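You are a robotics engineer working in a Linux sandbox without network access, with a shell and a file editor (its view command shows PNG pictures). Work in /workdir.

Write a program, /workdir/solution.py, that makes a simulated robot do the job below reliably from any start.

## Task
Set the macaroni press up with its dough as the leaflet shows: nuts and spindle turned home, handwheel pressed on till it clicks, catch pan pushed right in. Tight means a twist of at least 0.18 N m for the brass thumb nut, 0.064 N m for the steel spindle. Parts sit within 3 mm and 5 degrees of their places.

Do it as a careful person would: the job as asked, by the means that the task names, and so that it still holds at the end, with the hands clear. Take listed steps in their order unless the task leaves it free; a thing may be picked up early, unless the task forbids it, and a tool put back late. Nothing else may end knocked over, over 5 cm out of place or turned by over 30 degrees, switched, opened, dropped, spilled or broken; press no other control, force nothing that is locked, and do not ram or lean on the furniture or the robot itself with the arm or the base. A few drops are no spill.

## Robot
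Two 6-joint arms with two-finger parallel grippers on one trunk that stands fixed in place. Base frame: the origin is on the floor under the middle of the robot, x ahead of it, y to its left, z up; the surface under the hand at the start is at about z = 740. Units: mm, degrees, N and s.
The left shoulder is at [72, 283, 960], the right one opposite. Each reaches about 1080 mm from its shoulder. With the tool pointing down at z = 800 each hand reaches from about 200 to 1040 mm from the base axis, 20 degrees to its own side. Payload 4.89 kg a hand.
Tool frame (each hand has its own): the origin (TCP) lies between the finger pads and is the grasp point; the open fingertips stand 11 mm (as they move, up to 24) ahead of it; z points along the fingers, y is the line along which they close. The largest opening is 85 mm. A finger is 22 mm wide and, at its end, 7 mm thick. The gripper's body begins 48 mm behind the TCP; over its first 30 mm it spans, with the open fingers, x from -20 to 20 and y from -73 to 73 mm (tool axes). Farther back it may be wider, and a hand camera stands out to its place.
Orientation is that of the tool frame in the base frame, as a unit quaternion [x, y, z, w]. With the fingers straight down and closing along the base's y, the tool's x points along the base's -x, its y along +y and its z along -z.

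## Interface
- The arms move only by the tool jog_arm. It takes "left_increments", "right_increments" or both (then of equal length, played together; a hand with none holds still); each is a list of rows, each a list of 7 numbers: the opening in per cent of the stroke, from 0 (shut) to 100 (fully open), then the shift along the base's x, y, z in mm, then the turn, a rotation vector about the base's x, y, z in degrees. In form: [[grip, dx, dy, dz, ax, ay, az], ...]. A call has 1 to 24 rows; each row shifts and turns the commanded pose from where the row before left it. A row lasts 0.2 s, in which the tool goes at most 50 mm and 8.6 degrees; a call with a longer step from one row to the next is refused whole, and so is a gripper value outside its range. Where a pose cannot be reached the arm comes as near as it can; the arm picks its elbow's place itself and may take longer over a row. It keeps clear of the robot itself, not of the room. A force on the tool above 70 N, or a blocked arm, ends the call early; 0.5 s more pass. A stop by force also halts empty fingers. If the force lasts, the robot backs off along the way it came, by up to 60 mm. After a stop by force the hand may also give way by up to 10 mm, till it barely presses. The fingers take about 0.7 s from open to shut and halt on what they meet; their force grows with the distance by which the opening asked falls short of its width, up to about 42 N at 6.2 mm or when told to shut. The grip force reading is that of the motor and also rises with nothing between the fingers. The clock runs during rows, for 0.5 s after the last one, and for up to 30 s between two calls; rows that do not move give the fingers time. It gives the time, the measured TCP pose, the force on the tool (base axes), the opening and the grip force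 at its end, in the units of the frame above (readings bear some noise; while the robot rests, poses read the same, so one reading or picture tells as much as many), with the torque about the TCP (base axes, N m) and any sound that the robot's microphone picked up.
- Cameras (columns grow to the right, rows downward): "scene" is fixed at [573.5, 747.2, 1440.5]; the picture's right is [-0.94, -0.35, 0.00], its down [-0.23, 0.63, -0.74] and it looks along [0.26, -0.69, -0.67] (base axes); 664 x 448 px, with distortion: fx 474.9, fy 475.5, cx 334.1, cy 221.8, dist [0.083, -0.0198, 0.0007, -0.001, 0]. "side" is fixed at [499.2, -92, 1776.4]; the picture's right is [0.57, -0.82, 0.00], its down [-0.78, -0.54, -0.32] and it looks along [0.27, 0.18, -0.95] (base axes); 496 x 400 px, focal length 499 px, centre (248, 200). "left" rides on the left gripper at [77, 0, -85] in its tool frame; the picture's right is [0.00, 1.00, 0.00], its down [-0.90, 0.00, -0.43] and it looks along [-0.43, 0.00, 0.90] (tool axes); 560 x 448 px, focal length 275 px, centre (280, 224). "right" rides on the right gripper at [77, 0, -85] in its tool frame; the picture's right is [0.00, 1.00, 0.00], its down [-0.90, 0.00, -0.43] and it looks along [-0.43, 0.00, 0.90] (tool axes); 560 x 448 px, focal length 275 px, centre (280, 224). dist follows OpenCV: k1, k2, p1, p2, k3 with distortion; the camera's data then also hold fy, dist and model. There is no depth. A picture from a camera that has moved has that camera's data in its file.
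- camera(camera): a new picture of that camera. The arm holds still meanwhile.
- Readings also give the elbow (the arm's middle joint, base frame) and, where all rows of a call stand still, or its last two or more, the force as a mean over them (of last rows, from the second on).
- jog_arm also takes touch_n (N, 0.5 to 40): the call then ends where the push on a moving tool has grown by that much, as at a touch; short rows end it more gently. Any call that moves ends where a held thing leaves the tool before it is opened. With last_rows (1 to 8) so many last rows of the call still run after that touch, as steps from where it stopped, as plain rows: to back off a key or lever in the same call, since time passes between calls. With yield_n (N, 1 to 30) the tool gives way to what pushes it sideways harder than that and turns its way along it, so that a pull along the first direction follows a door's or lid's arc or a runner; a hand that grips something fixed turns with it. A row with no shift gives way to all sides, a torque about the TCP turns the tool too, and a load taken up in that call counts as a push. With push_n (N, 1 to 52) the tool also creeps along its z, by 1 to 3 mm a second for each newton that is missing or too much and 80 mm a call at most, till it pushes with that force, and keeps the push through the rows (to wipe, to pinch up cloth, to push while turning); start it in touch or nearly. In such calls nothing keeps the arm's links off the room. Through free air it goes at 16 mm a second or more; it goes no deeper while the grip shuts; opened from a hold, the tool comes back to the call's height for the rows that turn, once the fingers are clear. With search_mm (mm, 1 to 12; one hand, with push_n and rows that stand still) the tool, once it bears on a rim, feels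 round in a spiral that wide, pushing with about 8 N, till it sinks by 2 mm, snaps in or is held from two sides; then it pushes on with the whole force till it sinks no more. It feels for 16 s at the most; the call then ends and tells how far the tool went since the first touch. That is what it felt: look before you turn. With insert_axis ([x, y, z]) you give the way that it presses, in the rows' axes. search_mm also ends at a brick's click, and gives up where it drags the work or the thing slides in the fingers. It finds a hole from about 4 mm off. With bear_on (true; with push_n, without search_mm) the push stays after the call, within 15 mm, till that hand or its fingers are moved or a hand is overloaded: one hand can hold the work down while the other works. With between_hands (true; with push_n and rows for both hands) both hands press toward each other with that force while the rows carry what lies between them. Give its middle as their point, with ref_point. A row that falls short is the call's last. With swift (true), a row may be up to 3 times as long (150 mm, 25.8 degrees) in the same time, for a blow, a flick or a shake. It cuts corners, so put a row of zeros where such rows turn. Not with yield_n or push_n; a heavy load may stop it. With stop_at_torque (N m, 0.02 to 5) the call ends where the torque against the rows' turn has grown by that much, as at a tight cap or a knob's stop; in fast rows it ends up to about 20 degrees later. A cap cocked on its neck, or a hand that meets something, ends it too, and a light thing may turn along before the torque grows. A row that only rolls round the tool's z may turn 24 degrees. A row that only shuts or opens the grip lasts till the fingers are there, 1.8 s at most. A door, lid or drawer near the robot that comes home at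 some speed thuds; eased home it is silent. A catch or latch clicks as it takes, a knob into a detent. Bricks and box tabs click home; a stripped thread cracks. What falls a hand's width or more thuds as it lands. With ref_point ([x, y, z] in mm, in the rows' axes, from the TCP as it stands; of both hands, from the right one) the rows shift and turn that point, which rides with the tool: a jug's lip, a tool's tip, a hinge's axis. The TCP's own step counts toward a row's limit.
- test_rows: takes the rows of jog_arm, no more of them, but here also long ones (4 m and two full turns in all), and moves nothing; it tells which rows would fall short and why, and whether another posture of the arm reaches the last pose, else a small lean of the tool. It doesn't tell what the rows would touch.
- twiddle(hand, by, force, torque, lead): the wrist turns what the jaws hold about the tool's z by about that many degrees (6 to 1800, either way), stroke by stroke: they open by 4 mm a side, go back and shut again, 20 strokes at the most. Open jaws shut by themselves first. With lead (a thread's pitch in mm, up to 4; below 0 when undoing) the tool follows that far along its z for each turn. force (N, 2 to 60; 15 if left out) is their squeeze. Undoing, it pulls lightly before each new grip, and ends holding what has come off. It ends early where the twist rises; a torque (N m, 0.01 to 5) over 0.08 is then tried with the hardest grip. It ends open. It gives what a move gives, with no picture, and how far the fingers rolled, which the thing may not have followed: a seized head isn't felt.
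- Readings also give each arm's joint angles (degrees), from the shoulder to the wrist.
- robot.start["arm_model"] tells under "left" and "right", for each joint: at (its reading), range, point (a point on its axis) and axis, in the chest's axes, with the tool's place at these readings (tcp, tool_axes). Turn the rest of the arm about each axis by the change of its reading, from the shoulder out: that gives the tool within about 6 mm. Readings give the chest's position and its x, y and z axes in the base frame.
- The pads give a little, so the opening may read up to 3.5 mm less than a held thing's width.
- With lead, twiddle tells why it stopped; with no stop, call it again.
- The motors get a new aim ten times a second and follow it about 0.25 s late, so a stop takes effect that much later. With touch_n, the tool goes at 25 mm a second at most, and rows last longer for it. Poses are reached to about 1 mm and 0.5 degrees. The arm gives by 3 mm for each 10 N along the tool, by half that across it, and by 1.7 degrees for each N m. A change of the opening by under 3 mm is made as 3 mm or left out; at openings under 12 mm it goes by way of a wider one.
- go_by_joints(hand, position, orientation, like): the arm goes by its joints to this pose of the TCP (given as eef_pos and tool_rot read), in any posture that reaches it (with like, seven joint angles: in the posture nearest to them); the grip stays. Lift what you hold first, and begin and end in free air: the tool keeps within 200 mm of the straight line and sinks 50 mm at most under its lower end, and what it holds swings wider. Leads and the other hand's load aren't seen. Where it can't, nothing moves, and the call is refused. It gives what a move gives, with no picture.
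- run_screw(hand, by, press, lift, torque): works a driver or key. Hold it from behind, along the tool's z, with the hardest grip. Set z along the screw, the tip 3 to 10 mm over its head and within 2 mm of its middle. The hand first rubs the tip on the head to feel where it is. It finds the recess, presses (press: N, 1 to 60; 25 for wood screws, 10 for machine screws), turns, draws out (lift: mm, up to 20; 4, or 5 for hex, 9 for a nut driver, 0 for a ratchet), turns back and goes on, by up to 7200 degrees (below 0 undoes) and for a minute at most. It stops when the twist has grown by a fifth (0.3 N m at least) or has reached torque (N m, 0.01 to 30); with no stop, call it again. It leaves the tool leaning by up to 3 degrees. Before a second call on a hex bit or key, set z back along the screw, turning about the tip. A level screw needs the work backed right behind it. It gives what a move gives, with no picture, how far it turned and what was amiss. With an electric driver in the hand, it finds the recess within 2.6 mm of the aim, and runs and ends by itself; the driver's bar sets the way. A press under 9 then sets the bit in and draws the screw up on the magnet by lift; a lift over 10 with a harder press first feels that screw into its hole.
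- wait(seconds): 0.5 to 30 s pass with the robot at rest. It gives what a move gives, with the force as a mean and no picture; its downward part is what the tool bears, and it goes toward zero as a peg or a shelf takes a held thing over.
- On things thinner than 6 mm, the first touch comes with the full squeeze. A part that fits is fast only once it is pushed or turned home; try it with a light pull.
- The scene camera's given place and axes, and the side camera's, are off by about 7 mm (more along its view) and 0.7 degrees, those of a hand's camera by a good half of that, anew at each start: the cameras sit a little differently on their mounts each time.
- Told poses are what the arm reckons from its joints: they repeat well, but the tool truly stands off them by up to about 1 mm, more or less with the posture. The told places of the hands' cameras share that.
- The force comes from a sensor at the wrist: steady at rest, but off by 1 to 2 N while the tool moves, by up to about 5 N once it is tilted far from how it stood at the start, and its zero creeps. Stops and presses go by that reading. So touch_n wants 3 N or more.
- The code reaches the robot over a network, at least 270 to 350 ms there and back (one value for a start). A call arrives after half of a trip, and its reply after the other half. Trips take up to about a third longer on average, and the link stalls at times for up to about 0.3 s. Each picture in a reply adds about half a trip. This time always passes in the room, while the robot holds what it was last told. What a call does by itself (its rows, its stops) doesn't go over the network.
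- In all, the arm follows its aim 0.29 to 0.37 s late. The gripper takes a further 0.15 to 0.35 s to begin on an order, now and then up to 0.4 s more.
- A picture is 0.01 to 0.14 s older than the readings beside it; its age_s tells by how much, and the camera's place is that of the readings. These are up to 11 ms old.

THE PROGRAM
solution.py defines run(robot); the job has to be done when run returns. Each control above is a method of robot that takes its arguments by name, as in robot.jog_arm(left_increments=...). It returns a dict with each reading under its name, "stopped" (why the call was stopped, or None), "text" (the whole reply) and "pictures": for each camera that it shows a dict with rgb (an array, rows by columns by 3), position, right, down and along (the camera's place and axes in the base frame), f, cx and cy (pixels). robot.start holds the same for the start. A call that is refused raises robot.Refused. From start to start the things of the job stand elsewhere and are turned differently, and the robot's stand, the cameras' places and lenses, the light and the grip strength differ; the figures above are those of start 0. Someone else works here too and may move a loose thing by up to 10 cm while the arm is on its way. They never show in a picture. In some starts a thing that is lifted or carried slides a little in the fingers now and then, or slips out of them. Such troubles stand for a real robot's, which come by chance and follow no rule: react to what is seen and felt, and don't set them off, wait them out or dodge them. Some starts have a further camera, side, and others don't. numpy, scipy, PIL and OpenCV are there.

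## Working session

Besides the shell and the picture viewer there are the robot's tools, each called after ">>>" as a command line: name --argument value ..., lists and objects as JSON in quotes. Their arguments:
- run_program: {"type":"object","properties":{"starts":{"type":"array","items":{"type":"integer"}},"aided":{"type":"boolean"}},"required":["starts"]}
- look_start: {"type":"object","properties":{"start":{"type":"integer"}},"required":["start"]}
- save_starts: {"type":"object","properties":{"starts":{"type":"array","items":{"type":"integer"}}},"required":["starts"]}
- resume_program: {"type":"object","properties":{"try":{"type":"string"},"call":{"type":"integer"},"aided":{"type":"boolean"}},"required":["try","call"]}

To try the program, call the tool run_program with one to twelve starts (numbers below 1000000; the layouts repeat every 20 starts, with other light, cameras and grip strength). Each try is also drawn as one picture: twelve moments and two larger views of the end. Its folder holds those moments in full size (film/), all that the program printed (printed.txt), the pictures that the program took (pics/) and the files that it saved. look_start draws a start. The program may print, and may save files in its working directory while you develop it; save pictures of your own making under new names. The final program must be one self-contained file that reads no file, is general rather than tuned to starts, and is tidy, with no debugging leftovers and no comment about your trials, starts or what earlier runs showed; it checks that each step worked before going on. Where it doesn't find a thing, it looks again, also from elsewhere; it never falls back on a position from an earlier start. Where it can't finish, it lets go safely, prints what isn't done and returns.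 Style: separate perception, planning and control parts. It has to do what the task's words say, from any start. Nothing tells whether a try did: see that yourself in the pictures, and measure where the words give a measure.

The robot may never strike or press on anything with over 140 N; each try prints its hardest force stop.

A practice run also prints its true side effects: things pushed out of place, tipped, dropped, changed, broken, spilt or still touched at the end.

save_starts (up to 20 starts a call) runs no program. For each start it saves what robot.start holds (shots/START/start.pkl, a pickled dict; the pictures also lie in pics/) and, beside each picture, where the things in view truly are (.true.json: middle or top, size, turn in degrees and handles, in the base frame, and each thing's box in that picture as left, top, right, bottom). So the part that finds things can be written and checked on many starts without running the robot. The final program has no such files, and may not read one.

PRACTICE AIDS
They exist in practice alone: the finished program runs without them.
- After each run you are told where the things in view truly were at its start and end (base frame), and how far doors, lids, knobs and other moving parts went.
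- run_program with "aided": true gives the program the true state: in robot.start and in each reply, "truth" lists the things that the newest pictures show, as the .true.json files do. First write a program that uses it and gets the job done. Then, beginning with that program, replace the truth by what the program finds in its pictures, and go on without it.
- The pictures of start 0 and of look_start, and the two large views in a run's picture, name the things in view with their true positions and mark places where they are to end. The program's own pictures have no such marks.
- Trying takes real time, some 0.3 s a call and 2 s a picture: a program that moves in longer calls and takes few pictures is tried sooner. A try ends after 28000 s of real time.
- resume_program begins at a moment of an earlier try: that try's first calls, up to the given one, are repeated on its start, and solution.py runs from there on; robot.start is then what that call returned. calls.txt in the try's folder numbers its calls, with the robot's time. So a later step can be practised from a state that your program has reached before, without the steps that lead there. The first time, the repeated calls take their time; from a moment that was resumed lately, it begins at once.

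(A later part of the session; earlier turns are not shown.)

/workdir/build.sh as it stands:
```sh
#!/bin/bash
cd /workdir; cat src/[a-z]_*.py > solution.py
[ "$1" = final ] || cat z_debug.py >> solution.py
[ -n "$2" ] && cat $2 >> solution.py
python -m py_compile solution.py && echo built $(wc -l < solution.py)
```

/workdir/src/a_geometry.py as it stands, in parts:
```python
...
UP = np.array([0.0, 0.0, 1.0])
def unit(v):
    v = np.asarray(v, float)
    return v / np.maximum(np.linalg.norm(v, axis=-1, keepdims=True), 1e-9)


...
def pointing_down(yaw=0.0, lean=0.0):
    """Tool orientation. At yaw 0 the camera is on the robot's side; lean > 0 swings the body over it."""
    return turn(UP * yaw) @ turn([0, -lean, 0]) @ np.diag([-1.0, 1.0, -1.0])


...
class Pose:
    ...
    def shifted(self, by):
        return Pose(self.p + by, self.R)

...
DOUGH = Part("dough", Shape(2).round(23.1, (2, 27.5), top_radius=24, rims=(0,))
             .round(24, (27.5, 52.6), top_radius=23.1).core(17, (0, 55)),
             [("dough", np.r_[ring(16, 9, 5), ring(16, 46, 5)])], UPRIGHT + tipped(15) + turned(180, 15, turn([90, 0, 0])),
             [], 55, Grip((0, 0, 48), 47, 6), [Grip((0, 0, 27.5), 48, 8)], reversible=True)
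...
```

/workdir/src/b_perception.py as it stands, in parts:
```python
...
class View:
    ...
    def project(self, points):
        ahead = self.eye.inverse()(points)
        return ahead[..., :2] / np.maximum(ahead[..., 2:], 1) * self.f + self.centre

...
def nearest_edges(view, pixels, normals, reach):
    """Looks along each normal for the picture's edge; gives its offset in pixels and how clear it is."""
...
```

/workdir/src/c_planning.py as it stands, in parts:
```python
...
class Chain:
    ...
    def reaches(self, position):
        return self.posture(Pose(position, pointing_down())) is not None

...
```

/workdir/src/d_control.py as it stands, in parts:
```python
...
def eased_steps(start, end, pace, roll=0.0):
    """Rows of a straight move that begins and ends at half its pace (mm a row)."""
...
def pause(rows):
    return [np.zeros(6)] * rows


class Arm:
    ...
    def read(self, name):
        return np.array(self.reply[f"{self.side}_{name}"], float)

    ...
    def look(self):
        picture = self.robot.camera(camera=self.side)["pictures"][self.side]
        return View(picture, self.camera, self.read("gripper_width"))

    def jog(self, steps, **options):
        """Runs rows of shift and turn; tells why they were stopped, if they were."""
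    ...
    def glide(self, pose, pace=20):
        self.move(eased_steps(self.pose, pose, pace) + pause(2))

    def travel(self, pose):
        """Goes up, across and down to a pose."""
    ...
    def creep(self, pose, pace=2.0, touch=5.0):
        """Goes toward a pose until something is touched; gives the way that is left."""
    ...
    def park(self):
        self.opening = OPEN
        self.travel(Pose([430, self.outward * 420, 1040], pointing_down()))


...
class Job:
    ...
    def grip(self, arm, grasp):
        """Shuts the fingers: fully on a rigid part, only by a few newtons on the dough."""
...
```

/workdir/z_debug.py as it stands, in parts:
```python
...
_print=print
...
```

View /workdir/v/dent.png

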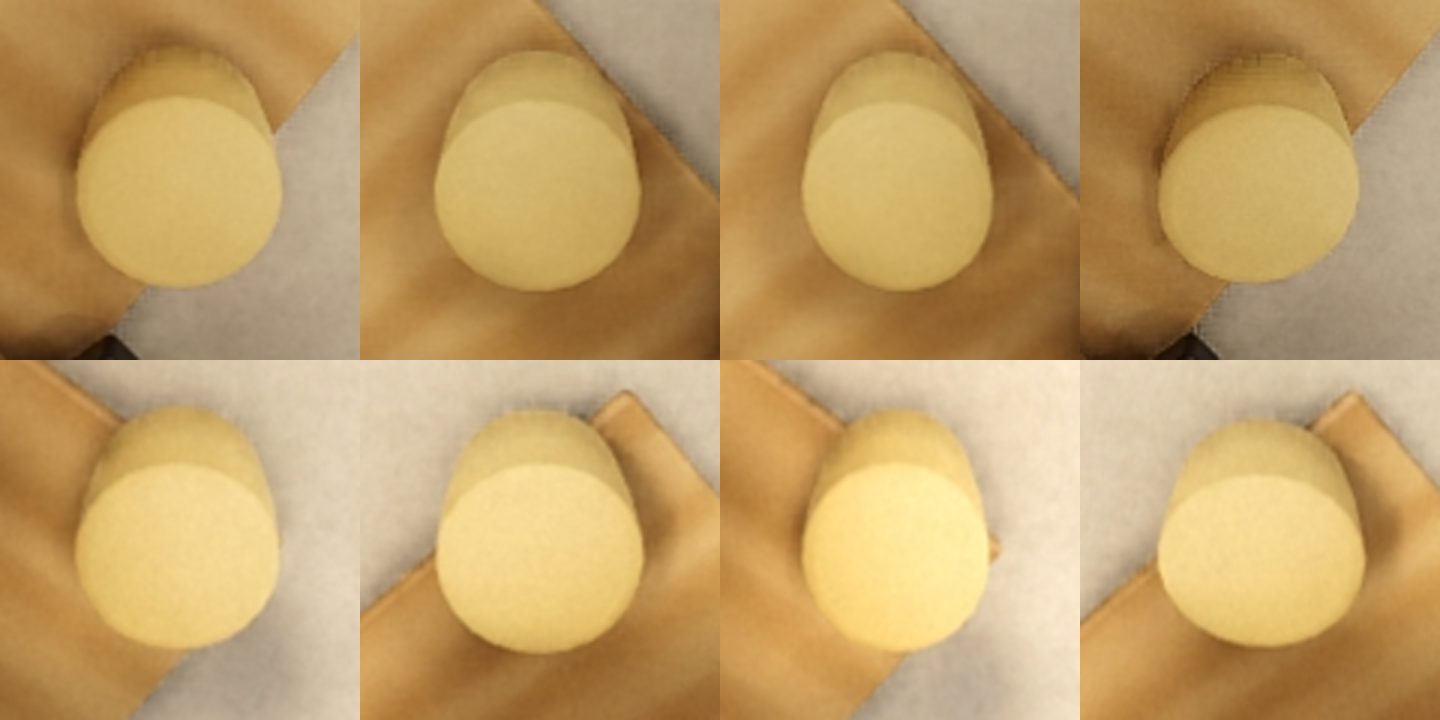

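```bash
cd /workdir && cat > x_dough.py <<'E'

def run(robot):
    job=Job(robot); arm=job.left; arm.scene.stand=None
    job.scene.risk=lambda *a,**k:0
    t=[t for t in robot.start['truth'] if 'dough' in t['name']][0]
    c=np.array(t['centre'],float); base=c-UP*27.5
    if not arm.chain.reaches(c+UP*100): arm=job.right; job.left.park()
    R=pointing_down(0)
    arm.opening=67
    arm.travel(Pose(base+UP*120,R)); arm.glide(Pose(base+UP*DOUGH.grip.level,R),10)
    def go(o,wait=True):
        arm.opening=o; arm.jog(pause(1)); a=f'{o}:{arm.read("gripper_width")}/{arm.read("finger_force")}'+('!' if arm.reply['stopped'] else '')
        if wait: arm.jog(pause(2)); a+=f'>{arm.read("gripper_width")}/{arm.read("finger_force")}'
        return a
    _print(' '.join([go(53.2,False),go(50.1,False),go(47),go(43.9),go(40.8)]))
    arm.jog(eased_steps(arm.pose,arm.pose.shifted(UP*20),10)+pause(2)); _print('lift',arm.read("gripper_width"),arm.read("finger_force"),arm.read('contact_force'),arm.reply['stopped'])
    arm.jog(eased_steps(arm.pose,arm.pose.shifted(-UP*19.5),10)+pause(2))
    _print(' '.join([go(52,False),go(48.9,False),go(45.8),go(42.7),go(39.6)]))
    _print(' '.join([go(53.2,False),go(50.1,False),go(47,False),go(43.9),go(40.8)]))
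    go(67); arm.glide(arm.pose.shifted(UP*100))
E
./build.sh debug x_dough.py
```

```text
built 1688
```

>>> run_program --starts '[42,59,41,40,58,47]' --aided true

```text
start 42: the program ran to its end; ended at 53 s after 30 calls; force stops 0; side effects: press dough broken; picture: runs/015_start42/film.png
truly, at the start (base frame, mm): red press stand middle [683.0, -131.0, 837.0], turned -164.0 degrees; brass macaroni die middle [592.0, 73.0, 757.0], turned -154.0 degrees; steel barrel middle [791.0, 34.0, 786.0], turned -137.0 degrees; pasta dough middle [649.0, 177.0, 776.0], turned -48.0 degrees; white plunger middle [701.0, 64.0, 763.0], turned -86.0 degrees; red press bridge middle [580.0, -352.0, 756.0], turned 87.0 degrees; steel catch pan middle [764.0, 200.0, 759.0], turned -101.0 degrees; brass thumb nut middle [677.0, -273.0, 757.0], turned -127.0 degrees; brass thumb nut middle [667.0, -424.0, 757.0], turned 137.0 degrees; steel spindle middle [759.0, -413.0, 792.0], turned -89.0 degrees; black handwheel middle [777.0, -342.0, 762.0], turned 97.0 degrees; fittings board middle [677.0, -360.0, 759.0], turned -89.0 degrees; dough board middle [696.0, 108.0, 744.0], turned -86.0 degrees; red napkin middle [669.0, -658.0, 758.0], its own corners [[664.0, -743.0, 741.0], [583.0, -625.0, 741.0], [612.0, -613.0, 741.0], [769.0, -625.0, 741.0]], 29% lying open
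truly, at the end (base frame, mm): red press stand middle [683.0, -131.0, 837.0], turned -164.0 degrees; brass macaroni die middle [592.0, 73.0, 757.0], turned -154.0 degrees; steel barrel middle [791.0, 34.0, 786.0], turned -137.0 degrees; pasta dough middle [649.0, 178.0, 776.0], turned -47.0 degrees; white plunger middle [701.0, 64.0, 763.0], turned -86.0 degrees; red press bridge middle [580.0, -352.0, 756.0], turned 87.0 degrees; steel catch pan middle [764.0, 200.0, 759.0], turned -101.0 degrees; brass thumb nut middle [677.0, -273.0, 757.0], turned -127.0 degrees; brass thumb nut middle [667.0, -424.0, 757.0], turned 137.0 degrees; steel spindle middle [759.0, -413.0, 792.0], turned -89.0 degrees; black handwheel middle [777.0, -342.0, 762.0], turned 97.0 degrees; dough board middle [696.0, 108.0, 744.0], turned -86.0 degrees; blue t-shirt middle [697.0, 455.0, 784.0], its own corners (two of the hem, then the upper outer ends) [[809.0, 458.0, 743.0], [695.0, 455.0, 741.0], [797.0, 526.0, 741.0], [773.0, 395.0, 741.0]], the middle of its top edge [574.0, 486.0, 743.0], 12% lying open; press leaflet middle [958.0, 92.0, 873.0], turned -87.0 degrees; fittings board middle [677.0, -360.0, 759.0], turned -89.0 degrees; red napkin middle [669.0, -658.0, 758.0], its own corners [[664.0, -743.0, 741.0], [583.0, -625.0, 741.0], [612.0, -613.0, 741.0], [769.0, -625.0, 741.0]], 29% lying open
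53.2:53.2/0.2 50.1:50.5/0.1 47:47.2/0.1>47.2/0.0 43.9:42.8/2.0>42.8/1.8 40.8:40.5/3.6>40.8/4.2
lift 40.5 4.2 [ 0.6  0.1 -1.2] None
52:52.5/0.1 48.9:49.5/0.1 45.8:46.5/0.1>46.5/0.1 42.7:42.8/1.6>42.8/2.0 39.6:40.5/0.4!>40.0/1.0
53.2:53.2/0.1 50.1:50.0/0.0 47:47.2/0.2 43.9:44.0/0.1>44.0/0.2 40.8:41.2/0.2>41.2/1.3

start 59: the program ran to its end; ended at 55 s after 30 calls; force stops 0; side effects: press dough broken; picture: runs/015_start59/film.png
truly, at the start (base frame, mm): red press stand middle [780.0, -85.0, 837.0], turned -87.0 degrees; brass macaroni die middle [657.0, 71.0, 757.0], turned 96.0 degrees; steel barrel middle [848.0, 124.0, 786.0], turned -69.0 degrees; pasta dough middle [612.0, 217.0, 776.0], turned 67.0 degrees; white plunger middle [733.0, 117.0, 763.0], turned -89.0 degrees; red press bridge middle [610.0, -310.0, 755.0], turned 123.0 degrees; steel catch pan middle [786.0, 215.0, 759.0], turned -89.0 degrees; brass thumb nut middle [742.0, -317.0, 757.0], turned -145.0 degrees; brass thumb nut middle [689.0, -439.0, 748.0], turned 117.0 degrees; steel spindle middle [820.0, -365.0, 792.0], turned -90.0 degrees; black handwheel middle [805.0, -298.0, 762.0], turned 85.0 degrees; dough board middle [730.0, 162.0, 744.0], turned -89.0 degrees; fittings board middle [740.0, -310.0, 759.0], turned -90.0 degrees; blue t-shirt middle [747.0, 505.0, 784.0], its own corners (two of the hem, then the upper outer ends) [[859.0, 508.0, 743.0], [745.0, 505.0, 741.0], [847.0, 576.0, 741.0], [823.0, 445.0, 741.0]], the middle of its top edge [624.0, 536.0, 743.0], 12% lying open
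truly, at the end (base frame, mm): red press stand middle [780.0, -85.0, 837.0], turned -87.0 degrees; brass macaroni die middle [657.0, 71.0, 757.0], turned 96.0 degrees; steel barrel middle [848.0, 124.0, 786.0], turned -69.0 degrees; pasta dough middle [612.0, 217.0, 776.0], turned 63.0 degrees; white plunger middle [733.0, 117.0, 763.0], turned -89.0 degrees; red press bridge middle [610.0, -310.0, 755.0], turned 123.0 degrees; steel catch pan middle [786.0, 215.0, 759.0], turned -89.0 degrees; brass thumb nut middle [742.0, -317.0, 757.0], turned -145.0 degrees; brass thumb nut middle [689.0, -439.0, 748.0], turned 117.0 degrees; steel spindle middle [820.0, -365.0, 792.0], turned -90.0 degrees; black handwheel middle [805.0, -298.0, 762.0], turned 85.0 degrees; dough board middle [730.0, 162.0, 744.0], turned -89.0 degrees; blue t-shirt middle [747.0, 505.0, 784.0], its own corners (two of the hem, then the upper outer ends) [[859.0, 508.0, 743.0], [745.0, 505.0, 741.0], [847.0, 576.0, 741.0], [823.0, 445.0, 741.0]], the middle of its top edge [624.0, 536.0, 743.0], 12% lying open; fittings board middle [740.0, -310.0, 759.0], turned -90.0 degrees; press leaflet middle [1015.0, 108.0, 873.0], turned -90.0 degrees
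53.2:53.2/0.1 50.1:50.5/0.1 47:47.2/0.0>47.2/0.1 43.9:43.2/1.9>43.2/1.6 40.8:41.3/0.0!>41.3/0.6
lift 41.3 0.0 [-0.3 -0.6 -0.3] None
52:52.4/0.1 48.9:48.3/0.0 45.8:45.6/0.1>45.6/0.1 42.7:42.4/0.1>42.4/0.1 39.6:38.3/3.1>38.3/3.0
53.2:53.7/0.1 50.1:50.5/0.0 47:47.5/0.1 43.9:44.3/0.1>44.3/0.0 40.8:40.8/0.4>40.8/0.8

start 41: the program ran to its end; ended at 58 s after 30 calls; force stops 0; side effects: none; picture: runs/015_start41/film.png
truly, at the start (base frame, mm): red press stand middle [593.0, -23.0, 837.0], turned -7.0 degrees; brass macaroni die middle [491.0, 165.0, 757.0], turned 83.0 degrees; steel barrel middle [668.0, 176.0, 786.0], turned -95.0 degrees; pasta dough middle [494.0, 260.0, 776.0], turned 179.0 degrees; white plunger middle [586.0, 184.0, 763.0], turned -95.0 degrees; red press bridge middle [501.0, -274.0, 756.0], turned -78.0 degrees; steel catch pan middle [637.0, 291.0, 759.0], turned 49.0 degrees; brass thumb nut middle [551.0, -159.0, 752.0], turned -114.0 degrees; brass thumb nut middle [552.0, -280.0, 757.0], turned 72.0 degrees; steel spindle middle [679.0, -293.0, 792.0], turned -78.0 degrees; black handwheel middle [669.0, -216.0, 762.0], turned 43.0 degrees; dough board middle [588.0, 229.0, 744.0], turned -95.0 degrees; fittings board middle [589.0, -256.0, 759.0], turned -78.0 degrees; press leaflet middle [849.0, 148.0, 873.0], turned -96.0 degrees; blue t-shirt middle [598.0, 554.0, 784.0], its own corners (two of the hem, then the upper outer ends) [[709.0, 558.0, 743.0], [595.0, 555.0, 741.0], [698.0, 625.0, 741.0], [673.0, 495.0, 741.0]], the middle of its top edge [475.0, 586.0, 743.0], 12% lying open
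truly, at the end (base frame, mm): red press stand middle [593.0, -23.0, 837.0], turned -7.0 degrees; brass macaroni die middle [491.0, 165.0, 757.0], turned 83.0 degrees; steel barrel middle [668.0, 176.0, 786.0], turned -95.0 degrees; pasta dough middle [494.0, 260.0, 776.0], turned 178.0 degrees; white plunger middle [586.0, 184.0, 763.0], turned -95.0 degrees; red press bridge middle [501.0, -274.0, 756.0], turned -78.0 degrees; steel catch pan middle [637.0, 292.0, 759.0], turned 49.0 degrees; brass thumb nut middle [551.0, -159.0, 752.0], turned -114.0 degrees; brass thumb nut middle [552.0, -280.0, 757.0], turned 72.0 degrees; steel spindle middle [679.0, -293.0, 792.0], turned -78.0 degrees; black handwheel middle [669.0, -216.0, 762.0], turned 43.0 degrees; dough board middle [588.0, 229.0, 744.0], turned -95.0 degrees; blue t-shirt middle [598.0, 554.0, 784.0], its own corners (two of the hem, then the upper outer ends) [[709.0, 558.0, 743.0], [595.0, 555.0, 741.0], [698.0, 625.0, 741.0], [673.0, 495.0, 741.0]], the middle of its top edge [475.0, 586.0, 743.0], 12% lying open; fittings board middle [589.0, -256.0, 759.0], turned -78.0 degrees; press leaflet middle [849.0, 148.0, 873.0], turned -96.0 degrees
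53.2:53.0/0.1 50.1:50.3/0.1 47:47.3/0.1>47.3/0.1 43.9:43.2/2.2>43.2/1.7 40.8:41.1/4.1>40.8/4.4
lift 40.8 3.2 [ 0.2  0.  -1.5] None
52:51.7/0.2 48.9:49.0/0.1 45.8:45.9/0.3>45.9/0.3 42.7:42.5/2.7>42.5/2.1 39.6:40.5/5.0>40.5/4.3
53.2:53.0/0.1 50.1:50.0/0.0 47:47.3/0.1 43.9:45.2/0.1!>44.5/0.4 40.8:40.5/4.0>40.1/3.9

start 40: the program ran to its end; ended at 53 s after 30 calls; force stops 0; side effects: none; picture: runs/015_start40/film.png
truly, at the start (base frame, mm): red press stand middle [702.0, 12.0, 837.0], turned -82.0 degrees; brass macaroni die middle [622.0, 345.0, 757.0], turned 104.0 degrees; steel barrel middle [848.0, 215.0, 786.0], turned -46.0 degrees; pasta dough middle [698.0, 353.0, 776.0], turned -169.0 degrees; white plunger middle [612.0, 240.0, 761.0], turned 141.0 degrees; red press bridge middle [640.0, -209.0, 756.0], turned -88.0 degrees; steel catch pan middle [797.0, 312.0, 759.0], turned -90.0 degrees; brass thumb nut middle [729.0, -139.0, 757.0], turned -78.0 degrees; brass thumb nut middle [739.0, -235.0, 757.0], turned -106.0 degrees; steel spindle middle [811.0, -260.0, 792.0], turned -88.0 degrees; black handwheel middle [863.0, -163.0, 757.0], turned 84.0 degrees; fittings board middle [730.0, -207.0, 759.0], turned -88.0 degrees; dough board middle [740.0, 260.0, 744.0], turned -90.0 degrees
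truly, at the end (base frame, mm): red press stand middle [702.0, 12.0, 837.0], turned -82.0 degrees; brass macaroni die middle [622.0, 345.0, 757.0], turned 104.0 degrees; steel barrel middle [848.0, 215.0, 786.0], turned -46.0 degrees; pasta dough middle [698.0, 353.0, 776.0], turned -170.0 degrees; white plunger middle [611.0, 240.0, 761.0], turned 141.0 degrees; red press bridge middle [640.0, -209.0, 756.0], turned -88.0 degrees; steel catch pan middle [797.0, 312.0, 759.0], turned -90.0 degrees; brass thumb nut middle [729.0, -139.0, 757.0], turned -78.0 degrees; brass thumb nut middle [739.0, -235.0, 757.0], turned -106.0 degrees; steel spindle middle [811.0, -260.0, 792.0], turned -88.0 degrees; black handwheel middle [863.0, -163.0, 757.0], turned 84.0 degrees; dough board middle [740.0, 260.0, 744.0], turned -90.0 degrees; blue t-shirt middle [748.0, 604.0, 784.0], its own corners (two of the hem, then the upper outer ends) [[859.0, 608.0, 743.0], [745.0, 605.0, 741.0], [848.0, 675.0, 741.0], [823.0, 545.0, 741.0]], the middle of its top edge [625.0, 636.0, 743.0], 12% lying open; fittings board middle [730.0, -207.0, 759.0], turned -88.0 degrees; press leaflet middle [1016.0, 235.0, 873.0], turned -88.0 degrees
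53.2:53.2/0.0 50.1:50.4/0.0 47:47.2/0.1>47.2/0.1 43.9:42.4/2.2>42.4/2.2 40.8:50.8/0.0!>41.6/3.2
lift 41.6 2.8 [ 0.1  0.3 -1.9] None
52:52.4/0.1 48.9:49.7/0.1 45.8:46.4/0.0>46.4/0.0 42.7:42.8/1.6>42.8/1.4 39.6:40.8/3.7>40.8/3.3
53.2:53.6/0.0 50.1:50.4/0.1 47:47.6/0.0 43.9:43.9/1.2>43.9/1.1 40.8:41.6/2.9>41.6/2.9

start 58: the program ran to its end; ended at 50 s after 30 calls; force stops 0; side effects: none; picture: runs/015_start58/film.png
truly, at the start (base frame, mm): red press stand middle [767.0, 16.0, 837.0], turned 13.0 degrees; brass macaroni die middle [631.0, 233.0, 757.0], turned -89.0 degrees; steel barrel middle [859.0, 157.0, 782.0], turned -2.0 degrees; pasta dough middle [632.0, 334.0, 776.0], turned -38.0 degrees; white plunger middle [706.0, 181.0, 763.0], turned -88.0 degrees; red press bridge middle [673.0, -217.0, 756.0], turned -85.0 degrees; steel catch pan middle [795.0, 280.0, 759.0], turned 52.0 degrees; brass thumb nut middle [769.0, -213.0, 757.0], turned 89.0 degrees; brass thumb nut middle [708.0, -337.0, 748.0], turned 86.0 degrees; steel spindle middle [821.0, -251.0, 792.0], turned -86.0 degrees; black handwheel middle [808.0, -151.0, 762.0], turned -86.0 degrees; dough board middle [740.0, 260.0, 744.0], turned -90.0 degrees; blue t-shirt middle [747.0, 605.0, 784.0], its own corners (two of the hem, then the upper outer ends) [[859.0, 608.0, 743.0], [745.0, 605.0, 741.0], [847.0, 676.0, 741.0], [823.0, 545.0, 741.0]], the middle of its top edge [624.0, 636.0, 743.0], 12% lying open; fittings board middle [737.0, -202.0, 759.0], turned -86.0 degrees; red napkin middle [719.0, -508.0, 758.0], its own corners [[714.0, -593.0, 741.0], [633.0, -475.0, 741.0], [662.0, -463.0, 741.0], [819.0, -475.0, 741.0]], 29% lying open; press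 leaflet middle [1019.0, 237.0, 873.0], turned -90.0 degrees
truly, at the end (base frame, mm): red press stand middle [767.0, 16.0, 837.0], turned 13.0 degrees; brass macaroni die middle [631.0, 233.0, 757.0], turned -89.0 degrees; steel barrel middle [859.0, 157.0, 782.0], turned -2.0 degrees; pasta dough middle [632.0, 334.0, 776.0], turned -38.0 degrees; white plunger middle [706.0, 181.0, 763.0], turned -88.0 degrees; red press bridge middle [673.0, -217.0, 756.0], turned -85.0 degrees; steel catch pan middle [795.0, 280.0, 759.0], turned 52.0 degrees; brass thumb nut middle [769.0, -213.0, 757.0], turned 89.0 degrees; brass thumb nut middle [708.0, -337.0, 748.0], turned 86.0 degrees; steel spindle middle [821.0, -251.0, 792.0], turned -86.0 degrees; black handwheel middle [808.0, -151.0, 762.0], turned -86.0 degrees; dough board middle [740.0, 260.0, 744.0], turned -90.0 degrees; blue t-shirt middle [747.0, 605.0, 784.0], its own corners (two of the hem, then the upper outer ends) [[859.0, 608.0, 743.0], [745.0, 605.0, 741.0], [847.0, 676.0, 741.0], [823.0, 545.0, 741.0]], the middle of its top edge [624.0, 636.0, 743.0], 12% lying open; fittings board middle [737.0, -202.0, 759.0], turned -86.0 degrees; press leaflet middle [1019.0, 237.0, 873.0], turned -90.0 degrees; red napkin middle [719.0, -508.0, 758.0], its own corners [[714.0, -593.0, 741.0], [633.0, -475.0, 741.0], [662.0, -463.0, 741.0], [819.0, -475.0, 741.0]], 29% lying open
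53.2:53.2/0.1 50.1:50.4/0.1 47:47.2/0.1>47.2/0.1 43.9:47.2/0.0>44.4/1.0 40.8:41.2/3.1>41.2/3.1
lift 41.2 3.0 [-0.6  0.3 -1.3] None
52:51.9/0.1 48.9:49.1/0.0 45.8:46.1/0.0>46.1/0.1 42.7:42.8/1.7>42.8/1.7 39.6:40.0/4.2>40.5/4.2
53.2:53.2/0.0 50.1:50.0/0.1 47:47.2/0.1 43.9:44.4/1.3>44.4/0.6 40.8:41.2/2.8>41.2/3.2

start 47: the program ran to its end; ended at 51 s after 30 calls; force stops 0; side effects: none; picture: runs/015_start47/film.png
truly, at the start (base frame, mm): red press stand middle [597.0, -29.0, 837.0], turned -149.0 degrees; brass macaroni die middle [522.0, 177.0, 756.0], turned -124.0 degrees; steel barrel middle [730.0, 165.0, 786.0], turned -93.0 degrees; pasta dough middle [507.0, 311.0, 771.0], turned 2.0 degrees; white plunger middle [595.0, 261.0, 763.0], turned -93.0 degrees; red press bridge middle [544.0, -262.0, 756.0], turned -90.0 degrees; steel catch pan middle [690.0, 268.0, 759.0], turned -93.0 degrees; brass thumb nut middle [650.0, -263.0, 757.0], turned 178.0 degrees; brass thumb nut middle [603.0, -308.0, 757.0], turned -174.0 degrees; steel spindle middle [713.0, -317.0, 792.0], turned -90.0 degrees; black handwheel middle [732.0, -226.0, 762.0], turned 151.0 degrees; fittings board middle [634.0, -262.0, 759.0], turned -90.0 degrees; dough board middle [647.0, 215.0, 744.0], turned -93.0 degrees; blue t-shirt middle [648.0, 554.0, 784.0], its own corners (two of the hem, then the upper outer ends) [[759.0, 558.0, 743.0], [645.0, 555.0, 741.0], [748.0, 625.0, 741.0], [723.0, 495.0, 741.0]], the middle of its top edge [525.0, 586.0, 743.0], 12% lying open; red napkin middle [619.0, -559.0, 758.0], its own corners [[614.0, -644.0, 741.0], [532.0, -525.0, 741.0], [562.0, -513.0, 741.0], [718.0, -526.0, 741.0]], 29% lying open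; press leaflet middle [912.0, 142.0, 873.0], turned -86.0 degrees
truly, at the end (base frame, mm): red press stand middle [597.0, -29.0, 837.0], turned -149.0 degrees; brass macaroni die middle [522.0, 177.0, 756.0], turned -124.0 degrees; steel barrel middle [730.0, 165.0, 786.0], turned -93.0 degrees; pasta dough middle [509.0, 311.0, 767.0], turned 4.0 degrees; white plunger middle [595.0, 261.0, 763.0], turned -93.0 degrees; red press bridge middle [544.0, -262.0, 756.0], turned -90.0 degrees; steel catch pan middle [690.0, 268.0, 759.0], turned -93.0 degrees; brass thumb nut middle [650.0, -263.0, 757.0], turned 178.0 degrees; brass thumb nut middle [603.0, -308.0, 757.0], turned -174.0 degrees; steel spindle middle [713.0, -317.0, 792.0], turned -90.0 degrees; black handwheel middle [732.0, -226.0, 762.0], turned 151.0 degrees; dough board middle [647.0, 215.0, 744.0], turned -93.0 degrees; fittings board middle [634.0, -262.0, 759.0], turned -90.0 degrees; blue t-shirt middle [648.0, 554.0, 784.0], its own corners (two of the hem, then the upper outer ends) [[759.0, 558.0, 743.0], [645.0, 555.0, 741.0], [748.0, 625.0, 741.0], [723.0, 495.0, 741.0]], the middle of its top edge [525.0, 586.0, 743.0], 12% lying open; red napkin middle [619.0, -559.0, 758.0], its own corners [[614.0, -644.0, 741.0], [532.0, -525.0, 741.0], [562.0, -513.0, 741.0], [718.0, -526.0, 741.0]], 29% lying open; press leaflet middle [912.0, 142.0, 873.0], turned -86.0 degrees
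53.2:53.0/0.0 50.1:50.3/0.1 47:47.3/0.0>47.3/0.1 43.9:42.8/2.0>42.8/2.0 40.8:40.8/3.4>40.8/4.3
lift 40.8 4.3 [ 0.1 -0.3 -1.5] None
52:52.4/0.1 48.9:49.6/0.0 45.8:45.6/0.7>45.6/0.6 42.7:42.2/2.2>42.2/2.3 39.6:40.1/4.2>40.1/4.1
53.2:54.1/0.1 50.1:50.0/0.0 47:46.9/0.0 43.9:43.9/0.7>43.9/1.4 40.8:40.8/3.4>40.8/3.4
```

```bash
cd /workdir && for r in 40 41 42 44 49 58 59; do echo -n "$r: "; grep -E 'jog l.*/0 ff' runs/014_start$r/log.txt | head -3 | grep -oE 'w[0-9.]+/0 ff[0-9.]+' | tr '\n' ' '; echo; done
cat > x_dough.py <<'E'

def run(robot):
    job=Job(robot); arm=job.left; arm.scene.stand=None
    job.scene.risk=lambda *a,**k:0
    def tr(): return [t for t in arm.reply['truth'] if 'dough' in t['name'] and 'board' not in t['name']][0]
    base=np.array(tr()['centre'],float)-UP*27.5
    R=pointing_down(0)
    arm.opening=67
    arm.travel(Pose(base+UP*120,R))
    def go(o):
        arm.opening=o; arm.jog(pause(3)); return f'{o}:{arm.read("gripper_width")}/{arm.read("finger_force")}'+('!' if arm.reply['stopped'] else '')
    for i,o in enumerate((43,43,44,44,43,42.5,43,42.5,43,45)):
        base=np.r_[tr()['centre'][:2],base[2]]
        arm.opening=67
        arm.glide(Pose(base+UP*DOUGH.grip.level,R),10)
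        s=go(o+3.2)+' '+go(o); p=arm.pose
        a,b,c=p.shifted(UP*25),p.shifted(UP*150),p.shifted([-60,60,150])
        st=arm.jog(eased_steps(p,a,10)+eased_steps(a,b,30)+eased_steps(b,c,30)+pause(2)); s+=f' up {arm.read("gripper_width")}/{arm.read("finger_force")} dz{tr()["centre"][2]-27.5+DOUGH.grip.level-arm.pose.p[2]:.1f} {bool(st)}'
        c=arm.pose
        st=arm.jog(eased_steps(c,b,30)+eased_steps(b,a,22)+pause(2)); s+=f' {arm.read("gripper_width")}/{arm.read("finger_force")} dz{tr()["centre"][2]-27.5+DOUGH.grip.level-arm.pose.p[2]:.1f} t{tr()["tilt"]} {bool(st)}'
        _print(s)
        arm.creep(p,3,3); go(67); go(67)
    arm.glide(arm.pose.shifted(UP*100))
E
./build.sh debug x_dough.py
```

```text
40: w51.6/0 ff48.2 w51.6/0 ff48.7 w51.6/0 ff47.5 
41: w51.7/0 ff55.1 w51.7/0 ff55.1 w51.7/0 ff55.3 
42: w51.2/0 ff56.3 w51.2/0 ff56.2 w51.2/0 ff57.0 
44: w50.8/0 ff37.5 w50.8/0 ff37.5 w50.8/0 ff37.4 
49: w51.3/0 ff33.4 w51.3/0 ff33.4 w51.3/0 ff33.4 
58: w51.7/0 ff36.6 w51.7/0 ff36.3 w51.7/0 ff36.5 
59: w51.3/0 ff46.3 w51.3/0 ff46.1 w51.3/0 ff46.3 
built 1691
```

>>> run_program --starts '[42,59,40]' --aided true

```text
start 42: the program ran to its end; ended at 208 s after 87 calls; force stops 0; side effects: none; picture: runs/016_start42/film.png
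truly, at the start (base frame, mm): red press stand middle [683.0, -131.0, 837.0], turned -164.0 degrees; brass macaroni die middle [592.0, 73.0, 757.0], turned -154.0 degrees; steel barrel middle [791.0, 34.0, 786.0], turned -137.0 degrees; pasta dough middle [649.0, 177.0, 776.0], turned -48.0 degrees; white plunger middle [701.0, 64.0, 763.0], turned -86.0 degrees; red press bridge middle [580.0, -352.0, 756.0], turned 87.0 degrees; steel catch pan middle [764.0, 200.0, 759.0], turned -101.0 degrees; brass thumb nut middle [677.0, -273.0, 757.0], turned -127.0 degrees; brass thumb nut middle [667.0, -424.0, 757.0], turned 137.0 degrees; steel spindle middle [759.0, -413.0, 792.0], turned -89.0 degrees; black handwheel middle [777.0, -342.0, 762.0], turned 97.0 degrees; fittings board middle [677.0, -360.0, 759.0], turned -89.0 degrees; dough board middle [696.0, 108.0, 744.0], turned -86.0 degrees; red napkin middle [669.0, -658.0, 758.0], its own corners [[664.0, -743.0, 741.0], [583.0, -625.0, 741.0], [612.0, -613.0, 741.0], [769.0, -625.0, 741.0]], 29% lying open
truly, at the end (base frame, mm): red press stand middle [683.0, -131.0, 837.0], turned -164.0 degrees; brass macaroni die middle [592.0, 73.0, 757.0], turned -154.0 degrees; steel barrel middle [791.0, 34.0, 786.0], turned -137.0 degrees; pasta dough middle [658.0, 175.0, 776.0], turned -49.0 degrees; white plunger middle [701.0, 64.0, 763.0], turned -86.0 degrees; red press bridge middle [580.0, -352.0, 756.0], turned 87.0 degrees; steel catch pan middle [764.0, 200.0, 759.0], turned -101.0 degrees; brass thumb nut middle [677.0, -273.0, 757.0], turned -127.0 degrees; brass thumb nut middle [667.0, -424.0, 757.0], turned 137.0 degrees; steel spindle middle [759.0, -413.0, 792.0], turned -89.0 degrees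; black handwheel middle [777.0, -342.0, 762.0], turned 97.0 degrees; dough board middle [696.0, 108.0, 744.0], turned -86.0 degrees; blue t-shirt middle [697.0, 455.0, 784.0], its own corners (two of the hem, then the upper outer ends) [[809.0, 458.0, 743.0], [695.0, 455.0, 741.0], [797.0, 526.0, 741.0], [773.0, 395.0, 741.0]], the middle of its top edge [574.0, 486.0, 743.0], 12% lying open; press leaflet middle [958.0, 92.0, 873.0], turned -87.0 degrees; fittings board middle [677.0, -360.0, 759.0], turned -89.0 degrees; red napkin middle [669.0, -658.0, 758.0], its own corners [[664.0, -743.0, 741.0], [583.0, -625.0, 741.0], [612.0, -613.0, 741.0], [769.0, -625.0, 741.0]], 29% lying open
46.2:46.5/0.4 43:42.5/2.1 up 42.5/2.5 dz0.5 False 42.5/1.3 dz-7.3 t1 True
46.2:46.0/0.0 43:43.5/0.4 up 43.5/1.3 dz1.0 False 43.5/1.4 dz0.2 t0 False
47.2:47.2/0.1 44:42.8/1.4 up 42.8/1.1 dz0.1 False 42.8/1.9 dz-0.1 t0 False
47.2:46.8/0.0 44:44.0/0.8 up 44.0/0.1 dz-26.3 True 44.0/0.0 dz-25.1 t0 False
46.2:46.0/0.2 43:43.2/1.3 up 43.2/1.3 dz0.1 False 43.2/1.3 dz0.6 t1 False
45.7:46.5/0.1 42.5:42.8/1.8 up 42.8/1.6 dz0.9 False 42.8/2.0 dz0.4 t0 False
46.2:46.5/0.1 43:42.8/2.0 up 42.8/1.7 dz1.0 False 42.8/1.7 dz0.7 t0 False
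45.7:45.5/1.1 42.5:42.8/0.5! up 42.5/0.1 dz-149.5 False 42.5/0.1 dz-25.4 t0 False
46.2:46.5/0.1 43:41.5/2.0 up 41.5/1.2 dz0.6 False 44.0/0.1 dz-56.1 t0 True
48.2:48.5/0.1 45:45.2/0.0 up 45.2/0.1 dz-149.6 False 45.2/0.0 dz-24.9 t0 False

start 59: the program ran to its end; ended at 214 s after 89 calls; force stops 0; side effects: none; picture: runs/016_start59/film.png
truly, at the start (base frame, mm): red press stand middle [780.0, -85.0, 837.0], turned -87.0 degrees; brass macaroni die middle [657.0, 71.0, 757.0], turned 96.0 degrees; steel barrel middle [848.0, 124.0, 786.0], turned -69.0 degrees; pasta dough middle [612.0, 217.0, 776.0], turned 67.0 degrees; white plunger middle [733.0, 117.0, 763.0], turned -89.0 degrees; red press bridge middle [610.0, -310.0, 755.0], turned 123.0 degrees; steel catch pan middle [786.0, 215.0, 759.0], turned -89.0 degrees; brass thumb nut middle [742.0, -317.0, 757.0], turned -145.0 degrees; brass thumb nut middle [689.0, -439.0, 748.0], turned 117.0 degrees; steel spindle middle [820.0, -365.0, 792.0], turned -90.0 degrees; black handwheel middle [805.0, -298.0, 762.0], turned 85.0 degrees; dough board middle [730.0, 162.0, 744.0], turned -89.0 degrees; fittings board middle [740.0, -310.0, 759.0], turned -90.0 degrees; blue t-shirt middle [747.0, 505.0, 784.0], its own corners (two of the hem, then the upper outer ends) [[859.0, 508.0, 743.0], [745.0, 505.0, 741.0], [847.0, 576.0, 741.0], [823.0, 445.0, 741.0]], the middle of its top edge [624.0, 536.0, 743.0], 12% lying open
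truly, at the end (base frame, mm): red press stand middle [780.0, -85.0, 837.0], turned -87.0 degrees; brass macaroni die middle [657.0, 71.0, 757.0], turned 96.0 degrees; steel barrel middle [848.0, 124.0, 786.0], turned -69.0 degrees; pasta dough middle [564.0, 218.0, 764.0], turned 88.0 degrees; white plunger middle [733.0, 117.0, 763.0], turned -89.0 degrees; red press bridge middle [610.0, -310.0, 755.0], turned 123.0 degrees; steel catch pan middle [786.0, 215.0, 759.0], turned -89.0 degrees; brass thumb nut middle [742.0, -317.0, 757.0], turned -145.0 degrees; brass thumb nut middle [689.0, -439.0, 748.0], turned 117.0 degrees; steel spindle middle [820.0, -365.0, 792.0], turned -90.0 degrees; black handwheel middle [805.0, -298.0, 762.0], turned 85.0 degrees; dough board middle [730.0, 162.0, 744.0], turned -89.0 degrees; blue t-shirt middle [747.0, 505.0, 784.0], its own corners (two of the hem, then the upper outer ends) [[859.0, 508.0, 743.0], [745.0, 505.0, 741.0], [847.0, 576.0, 741.0], [823.0, 445.0, 741.0]], the middle of its top edge [624.0, 536.0, 743.0], 12% lying open; fittings board middle [740.0, -310.0, 759.0], turned -90.0 degrees
46.2:46.4/0.1 43:43.2/0.1! up 43.2/0.0 dz-149.9 False 43.2/0.1 dz-25.5 t0 False
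46.2:46.4/0.0 43:43.5/0.6 up 43.2/0.0 dz-150.2 False 43.2/0.1 dz-25.1 t0 False
47.2:47.5/0.1 44:44.3/0.1 up 44.3/0.1 dz-150.2 False 44.3/0.1 dz-25.7 t0 False
47.2:47.5/0.0 44:44.3/0.2 up 44.3/0.1 dz-149.7 False 44.3/0.0 dz-25.6 t0 False
46.2:46.4/0.1 43:44.0/0.9 up 43.5/0.2 dz-149.8 False 43.5/0.0 dz-25.5 t0 False
45.7:45.6/0.0 42.5:40.8/1.8 up 40.8/2.2 dz-0.2 False 43.2/0.1 dz-37.7 t87 True
46.2:46.4/0.1 43:43.2/0.1 up 43.2/0.0 dz-161.7 False 43.2/0.1 dz-36.7 t87 False
45.7:45.1/0.0 42.5:42.4/0.0 up 42.4/0.1 dz-162.0 False 42.4/0.1 dz-37.1 t87 False
46.2:46.4/0.0 43:43.5/0.0 up 43.2/0.0 dz-162.0 False 43.2/0.0 dz-36.5 t87 False
48.2:48.3/0.1 45:45.6/0.1 up 45.1/0.0 dz-162.1 False 45.1/0.0 dz-37.0 t87 False

start 40: the program ran to its end; ended at 209 s after 91 calls; force stops 0; side effects: none; picture: runs/016_start40/film.png
truly, at the start (base frame, mm): red press stand middle [702.0, 12.0, 837.0], turned -82.0 degrees; brass macaroni die middle [622.0, 345.0, 757.0], turned 104.0 degrees; steel barrel middle [848.0, 215.0, 786.0], turned -46.0 degrees; pasta dough middle [698.0, 353.0, 776.0], turned -169.0 degrees; white plunger middle [612.0, 240.0, 761.0], turned 141.0 degrees; red press bridge middle [640.0, -209.0, 756.0], turned -88.0 degrees; steel catch pan middle [797.0, 312.0, 759.0], turned -90.0 degrees; brass thumb nut middle [729.0, -139.0, 757.0], turned -78.0 degrees; brass thumb nut middle [739.0, -235.0, 757.0], turned -106.0 degrees; steel spindle middle [811.0, -260.0, 792.0], turned -88.0 degrees; black handwheel middle [863.0, -163.0, 757.0], turned 84.0 degrees; fittings board middle [730.0, -207.0, 759.0], turned -88.0 degrees; dough board middle [740.0, 260.0, 744.0], turned -90.0 degrees
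truly, at the end (base frame, mm): red press stand middle [702.0, 12.0, 837.0], turned -82.0 degrees; brass macaroni die middle [622.0, 345.0, 757.0], turned 104.0 degrees; steel barrel middle [848.0, 215.0, 786.0], turned -46.0 degrees; pasta dough middle [698.0, 402.0, 764.0], turned 179.0 degrees; white plunger middle [612.0, 240.0, 761.0], turned 141.0 degrees; red press bridge middle [640.0, -209.0, 756.0], turned -88.0 degrees; steel catch pan middle [798.0, 312.0, 759.0], turned -90.0 degrees; brass thumb nut middle [729.0, -139.0, 757.0], turned -78.0 degrees; brass thumb nut middle [739.0, -235.0, 757.0], turned -106.0 degrees; steel spindle middle [811.0, -260.0, 792.0], turned -88.0 degrees; black handwheel middle [863.0, -163.0, 757.0], turned 84.0 degrees; dough board middle [740.0, 260.0, 744.0], turned -90.0 degrees; blue t-shirt middle [748.0, 604.0, 784.0], its own corners (two of the hem, then the upper outer ends) [[859.0, 608.0, 743.0], [745.0, 605.0, 741.0], [848.0, 675.0, 741.0], [823.0, 545.0, 741.0]], the middle of its top edge [625.0, 636.0, 743.0], 12% lying open; fittings board middle [730.0, -207.0, 759.0], turned -88.0 degrees; press leaflet middle [1016.0, 235.0, 873.0], turned -88.0 degrees
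46.2:46.4/0.0 43:43.2/0.0 up 43.6/0.8 dz-1.4 True 43.2/0.0 dz-24.6 t0 False
46.2:46.4/0.1 43:43.6/1.5 up 43.2/0.0 dz-16.6 True 43.2/0.0 dz-37.2 t94 False
47.2:47.2/0.0 44:44.5/0.1 up 44.5/0.0 dz-161.6 False 44.5/0.1 dz-37.4 t94 False
47.2:47.2/0.0 44:44.5/0.1 up 44.5/0.1 dz-161.5 False 44.5/0.0 dz-37.4 t94 False
46.2:46.4/0.0 43:43.2/0.0 up 43.2/0.0 dz-161.9 False 43.2/0.1 dz-37.4 t94 False
45.7:46.4/0.0 42.5:42.4/0.0 up 42.4/0.0 dz-162.1 False 42.4/0.1 dz-37.1 t94 False
46.2:46.4/0.1 43:43.2/0.0 up 43.2/0.1 dz-161.5 False 43.2/0.1 dz-37.2 t94 False
45.7:46.4/0.1 42.5:42.4/0.0 up 42.4/0.0 dz-162.7 False 42.4/0.1 dz-37.0 t94 False
46.2:46.4/0.0 43:43.2/0.0 up 43.2/0.0 dz-162.3 False 43.2/0.2 dz-37.2 t94 False
48.2:48.4/0.0 45:45.2/0.1 up 45.2/0.1 dz-161.4 False 45.2/0.1 dz-37.7 t94 False
```

```bash
cd /workdir && cat > x_dough.py <<'E'

def dent(v,base):
    th=np.arange(0,360,6); pts=np.c_[np.cos(np.radians(th)),np.sin(np.radians(th)),0*th]
    c=np.array(base,float)+UP*52.6; r=np.full(len(th),23.1)
    A=np.c_[np.ones(len(th)),pts[:,:2],np.cos(np.radians(2*th)),np.sin(np.radians(2*th))]
    for reach in (9,6,4,3,2):
        px=v.project(c+pts*r[:,None]); out=v.project(c+pts*(r[:,None]+1))-px
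        off,cl=nearest_edges(v,px,unit(out),reach); d=r+off/np.linalg.norm(out,axis=1); w=cl.copy()
        for _ in range(4):
            k=np.linalg.lstsq(A*w[:,None],d*w,rcond=None)[0]; w=cl/(1+((A@k-d)/(0.1*reach))**2)
        r=A@k
    return f'D{2*k[0]:.1f} e{4*np.hypot(*k[3:]):.1f}@{np.degrees(np.arctan2(-k[4],-k[3]))/2%180:.0f}',4*np.hypot(*k[3:])
def run(robot):
    job=Job(robot); arm=job.left; arm.scene.stand=None
    job.scene.risk=lambda *a,**k:0
    def tr(): return [t for t in arm.reply['truth'] if 'dough' in t['name'] and 'board' not in t['name']][0]
    base=np.array(tr()['centre'],float)-UP*27.5
    R=pointing_down(0)
    arm.opening=67
    arm.travel(Pose(base+UP*120,R))
    def go(o,n=1):
        arm.opening=o; arm.jog(pause(n)); return f'{arm.read("gripper_width")}/{arm.read("finger_force")}'+('!' if arm.reply['stopped'] else '')
    def rd(st): return f' {arm.read("gripper_width")}/{arm.read("finger_force")}'+('!' if st else '')
    def see():
        arm.opening=67; arm.glide(Pose(base+[45,0,85],R)); b=np.r_[tr()['centre'][:2],base[2]]
        return dent(arm.look(),b)
    _print(see()[0])
    for i in range(8):
        base=np.r_[tr()['centre'][:2],base[2]]
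        arm.glide(Pose(base+UP*85,R)); arm.glide(Pose(base+UP*(DOUGH.grip.level-DEEPER),R),10)
        for o in LADDER: s=go(o)
        p=arm.pose; a=p.shifted(UP*25); b=p.shifted(UP*100)
        s+=rd(arm.jog(eased_steps(p,a,10)+eased_steps(a,b,30)+pause(2)))
        s+=rd(arm.jog(eased_steps(arm.pose,a,22)+eased_steps(a,p.shifted(UP*1),8)+pause(2)))+f' dz{tr()["centre"][2]-27.5+DOUGH.grip.level-DEEPER-arm.pose.p[2]:.0f}'
        go(67); go(67); arm.glide(Pose(base+UP*85,R))
        t,e=see(); _print(s,t)
        if e>2.5 or tr()['tilt']>20: break
DEEPER=18; LADDER=(41,)
E
./build.sh debug x_dough.py
```

```text
built 1706
```

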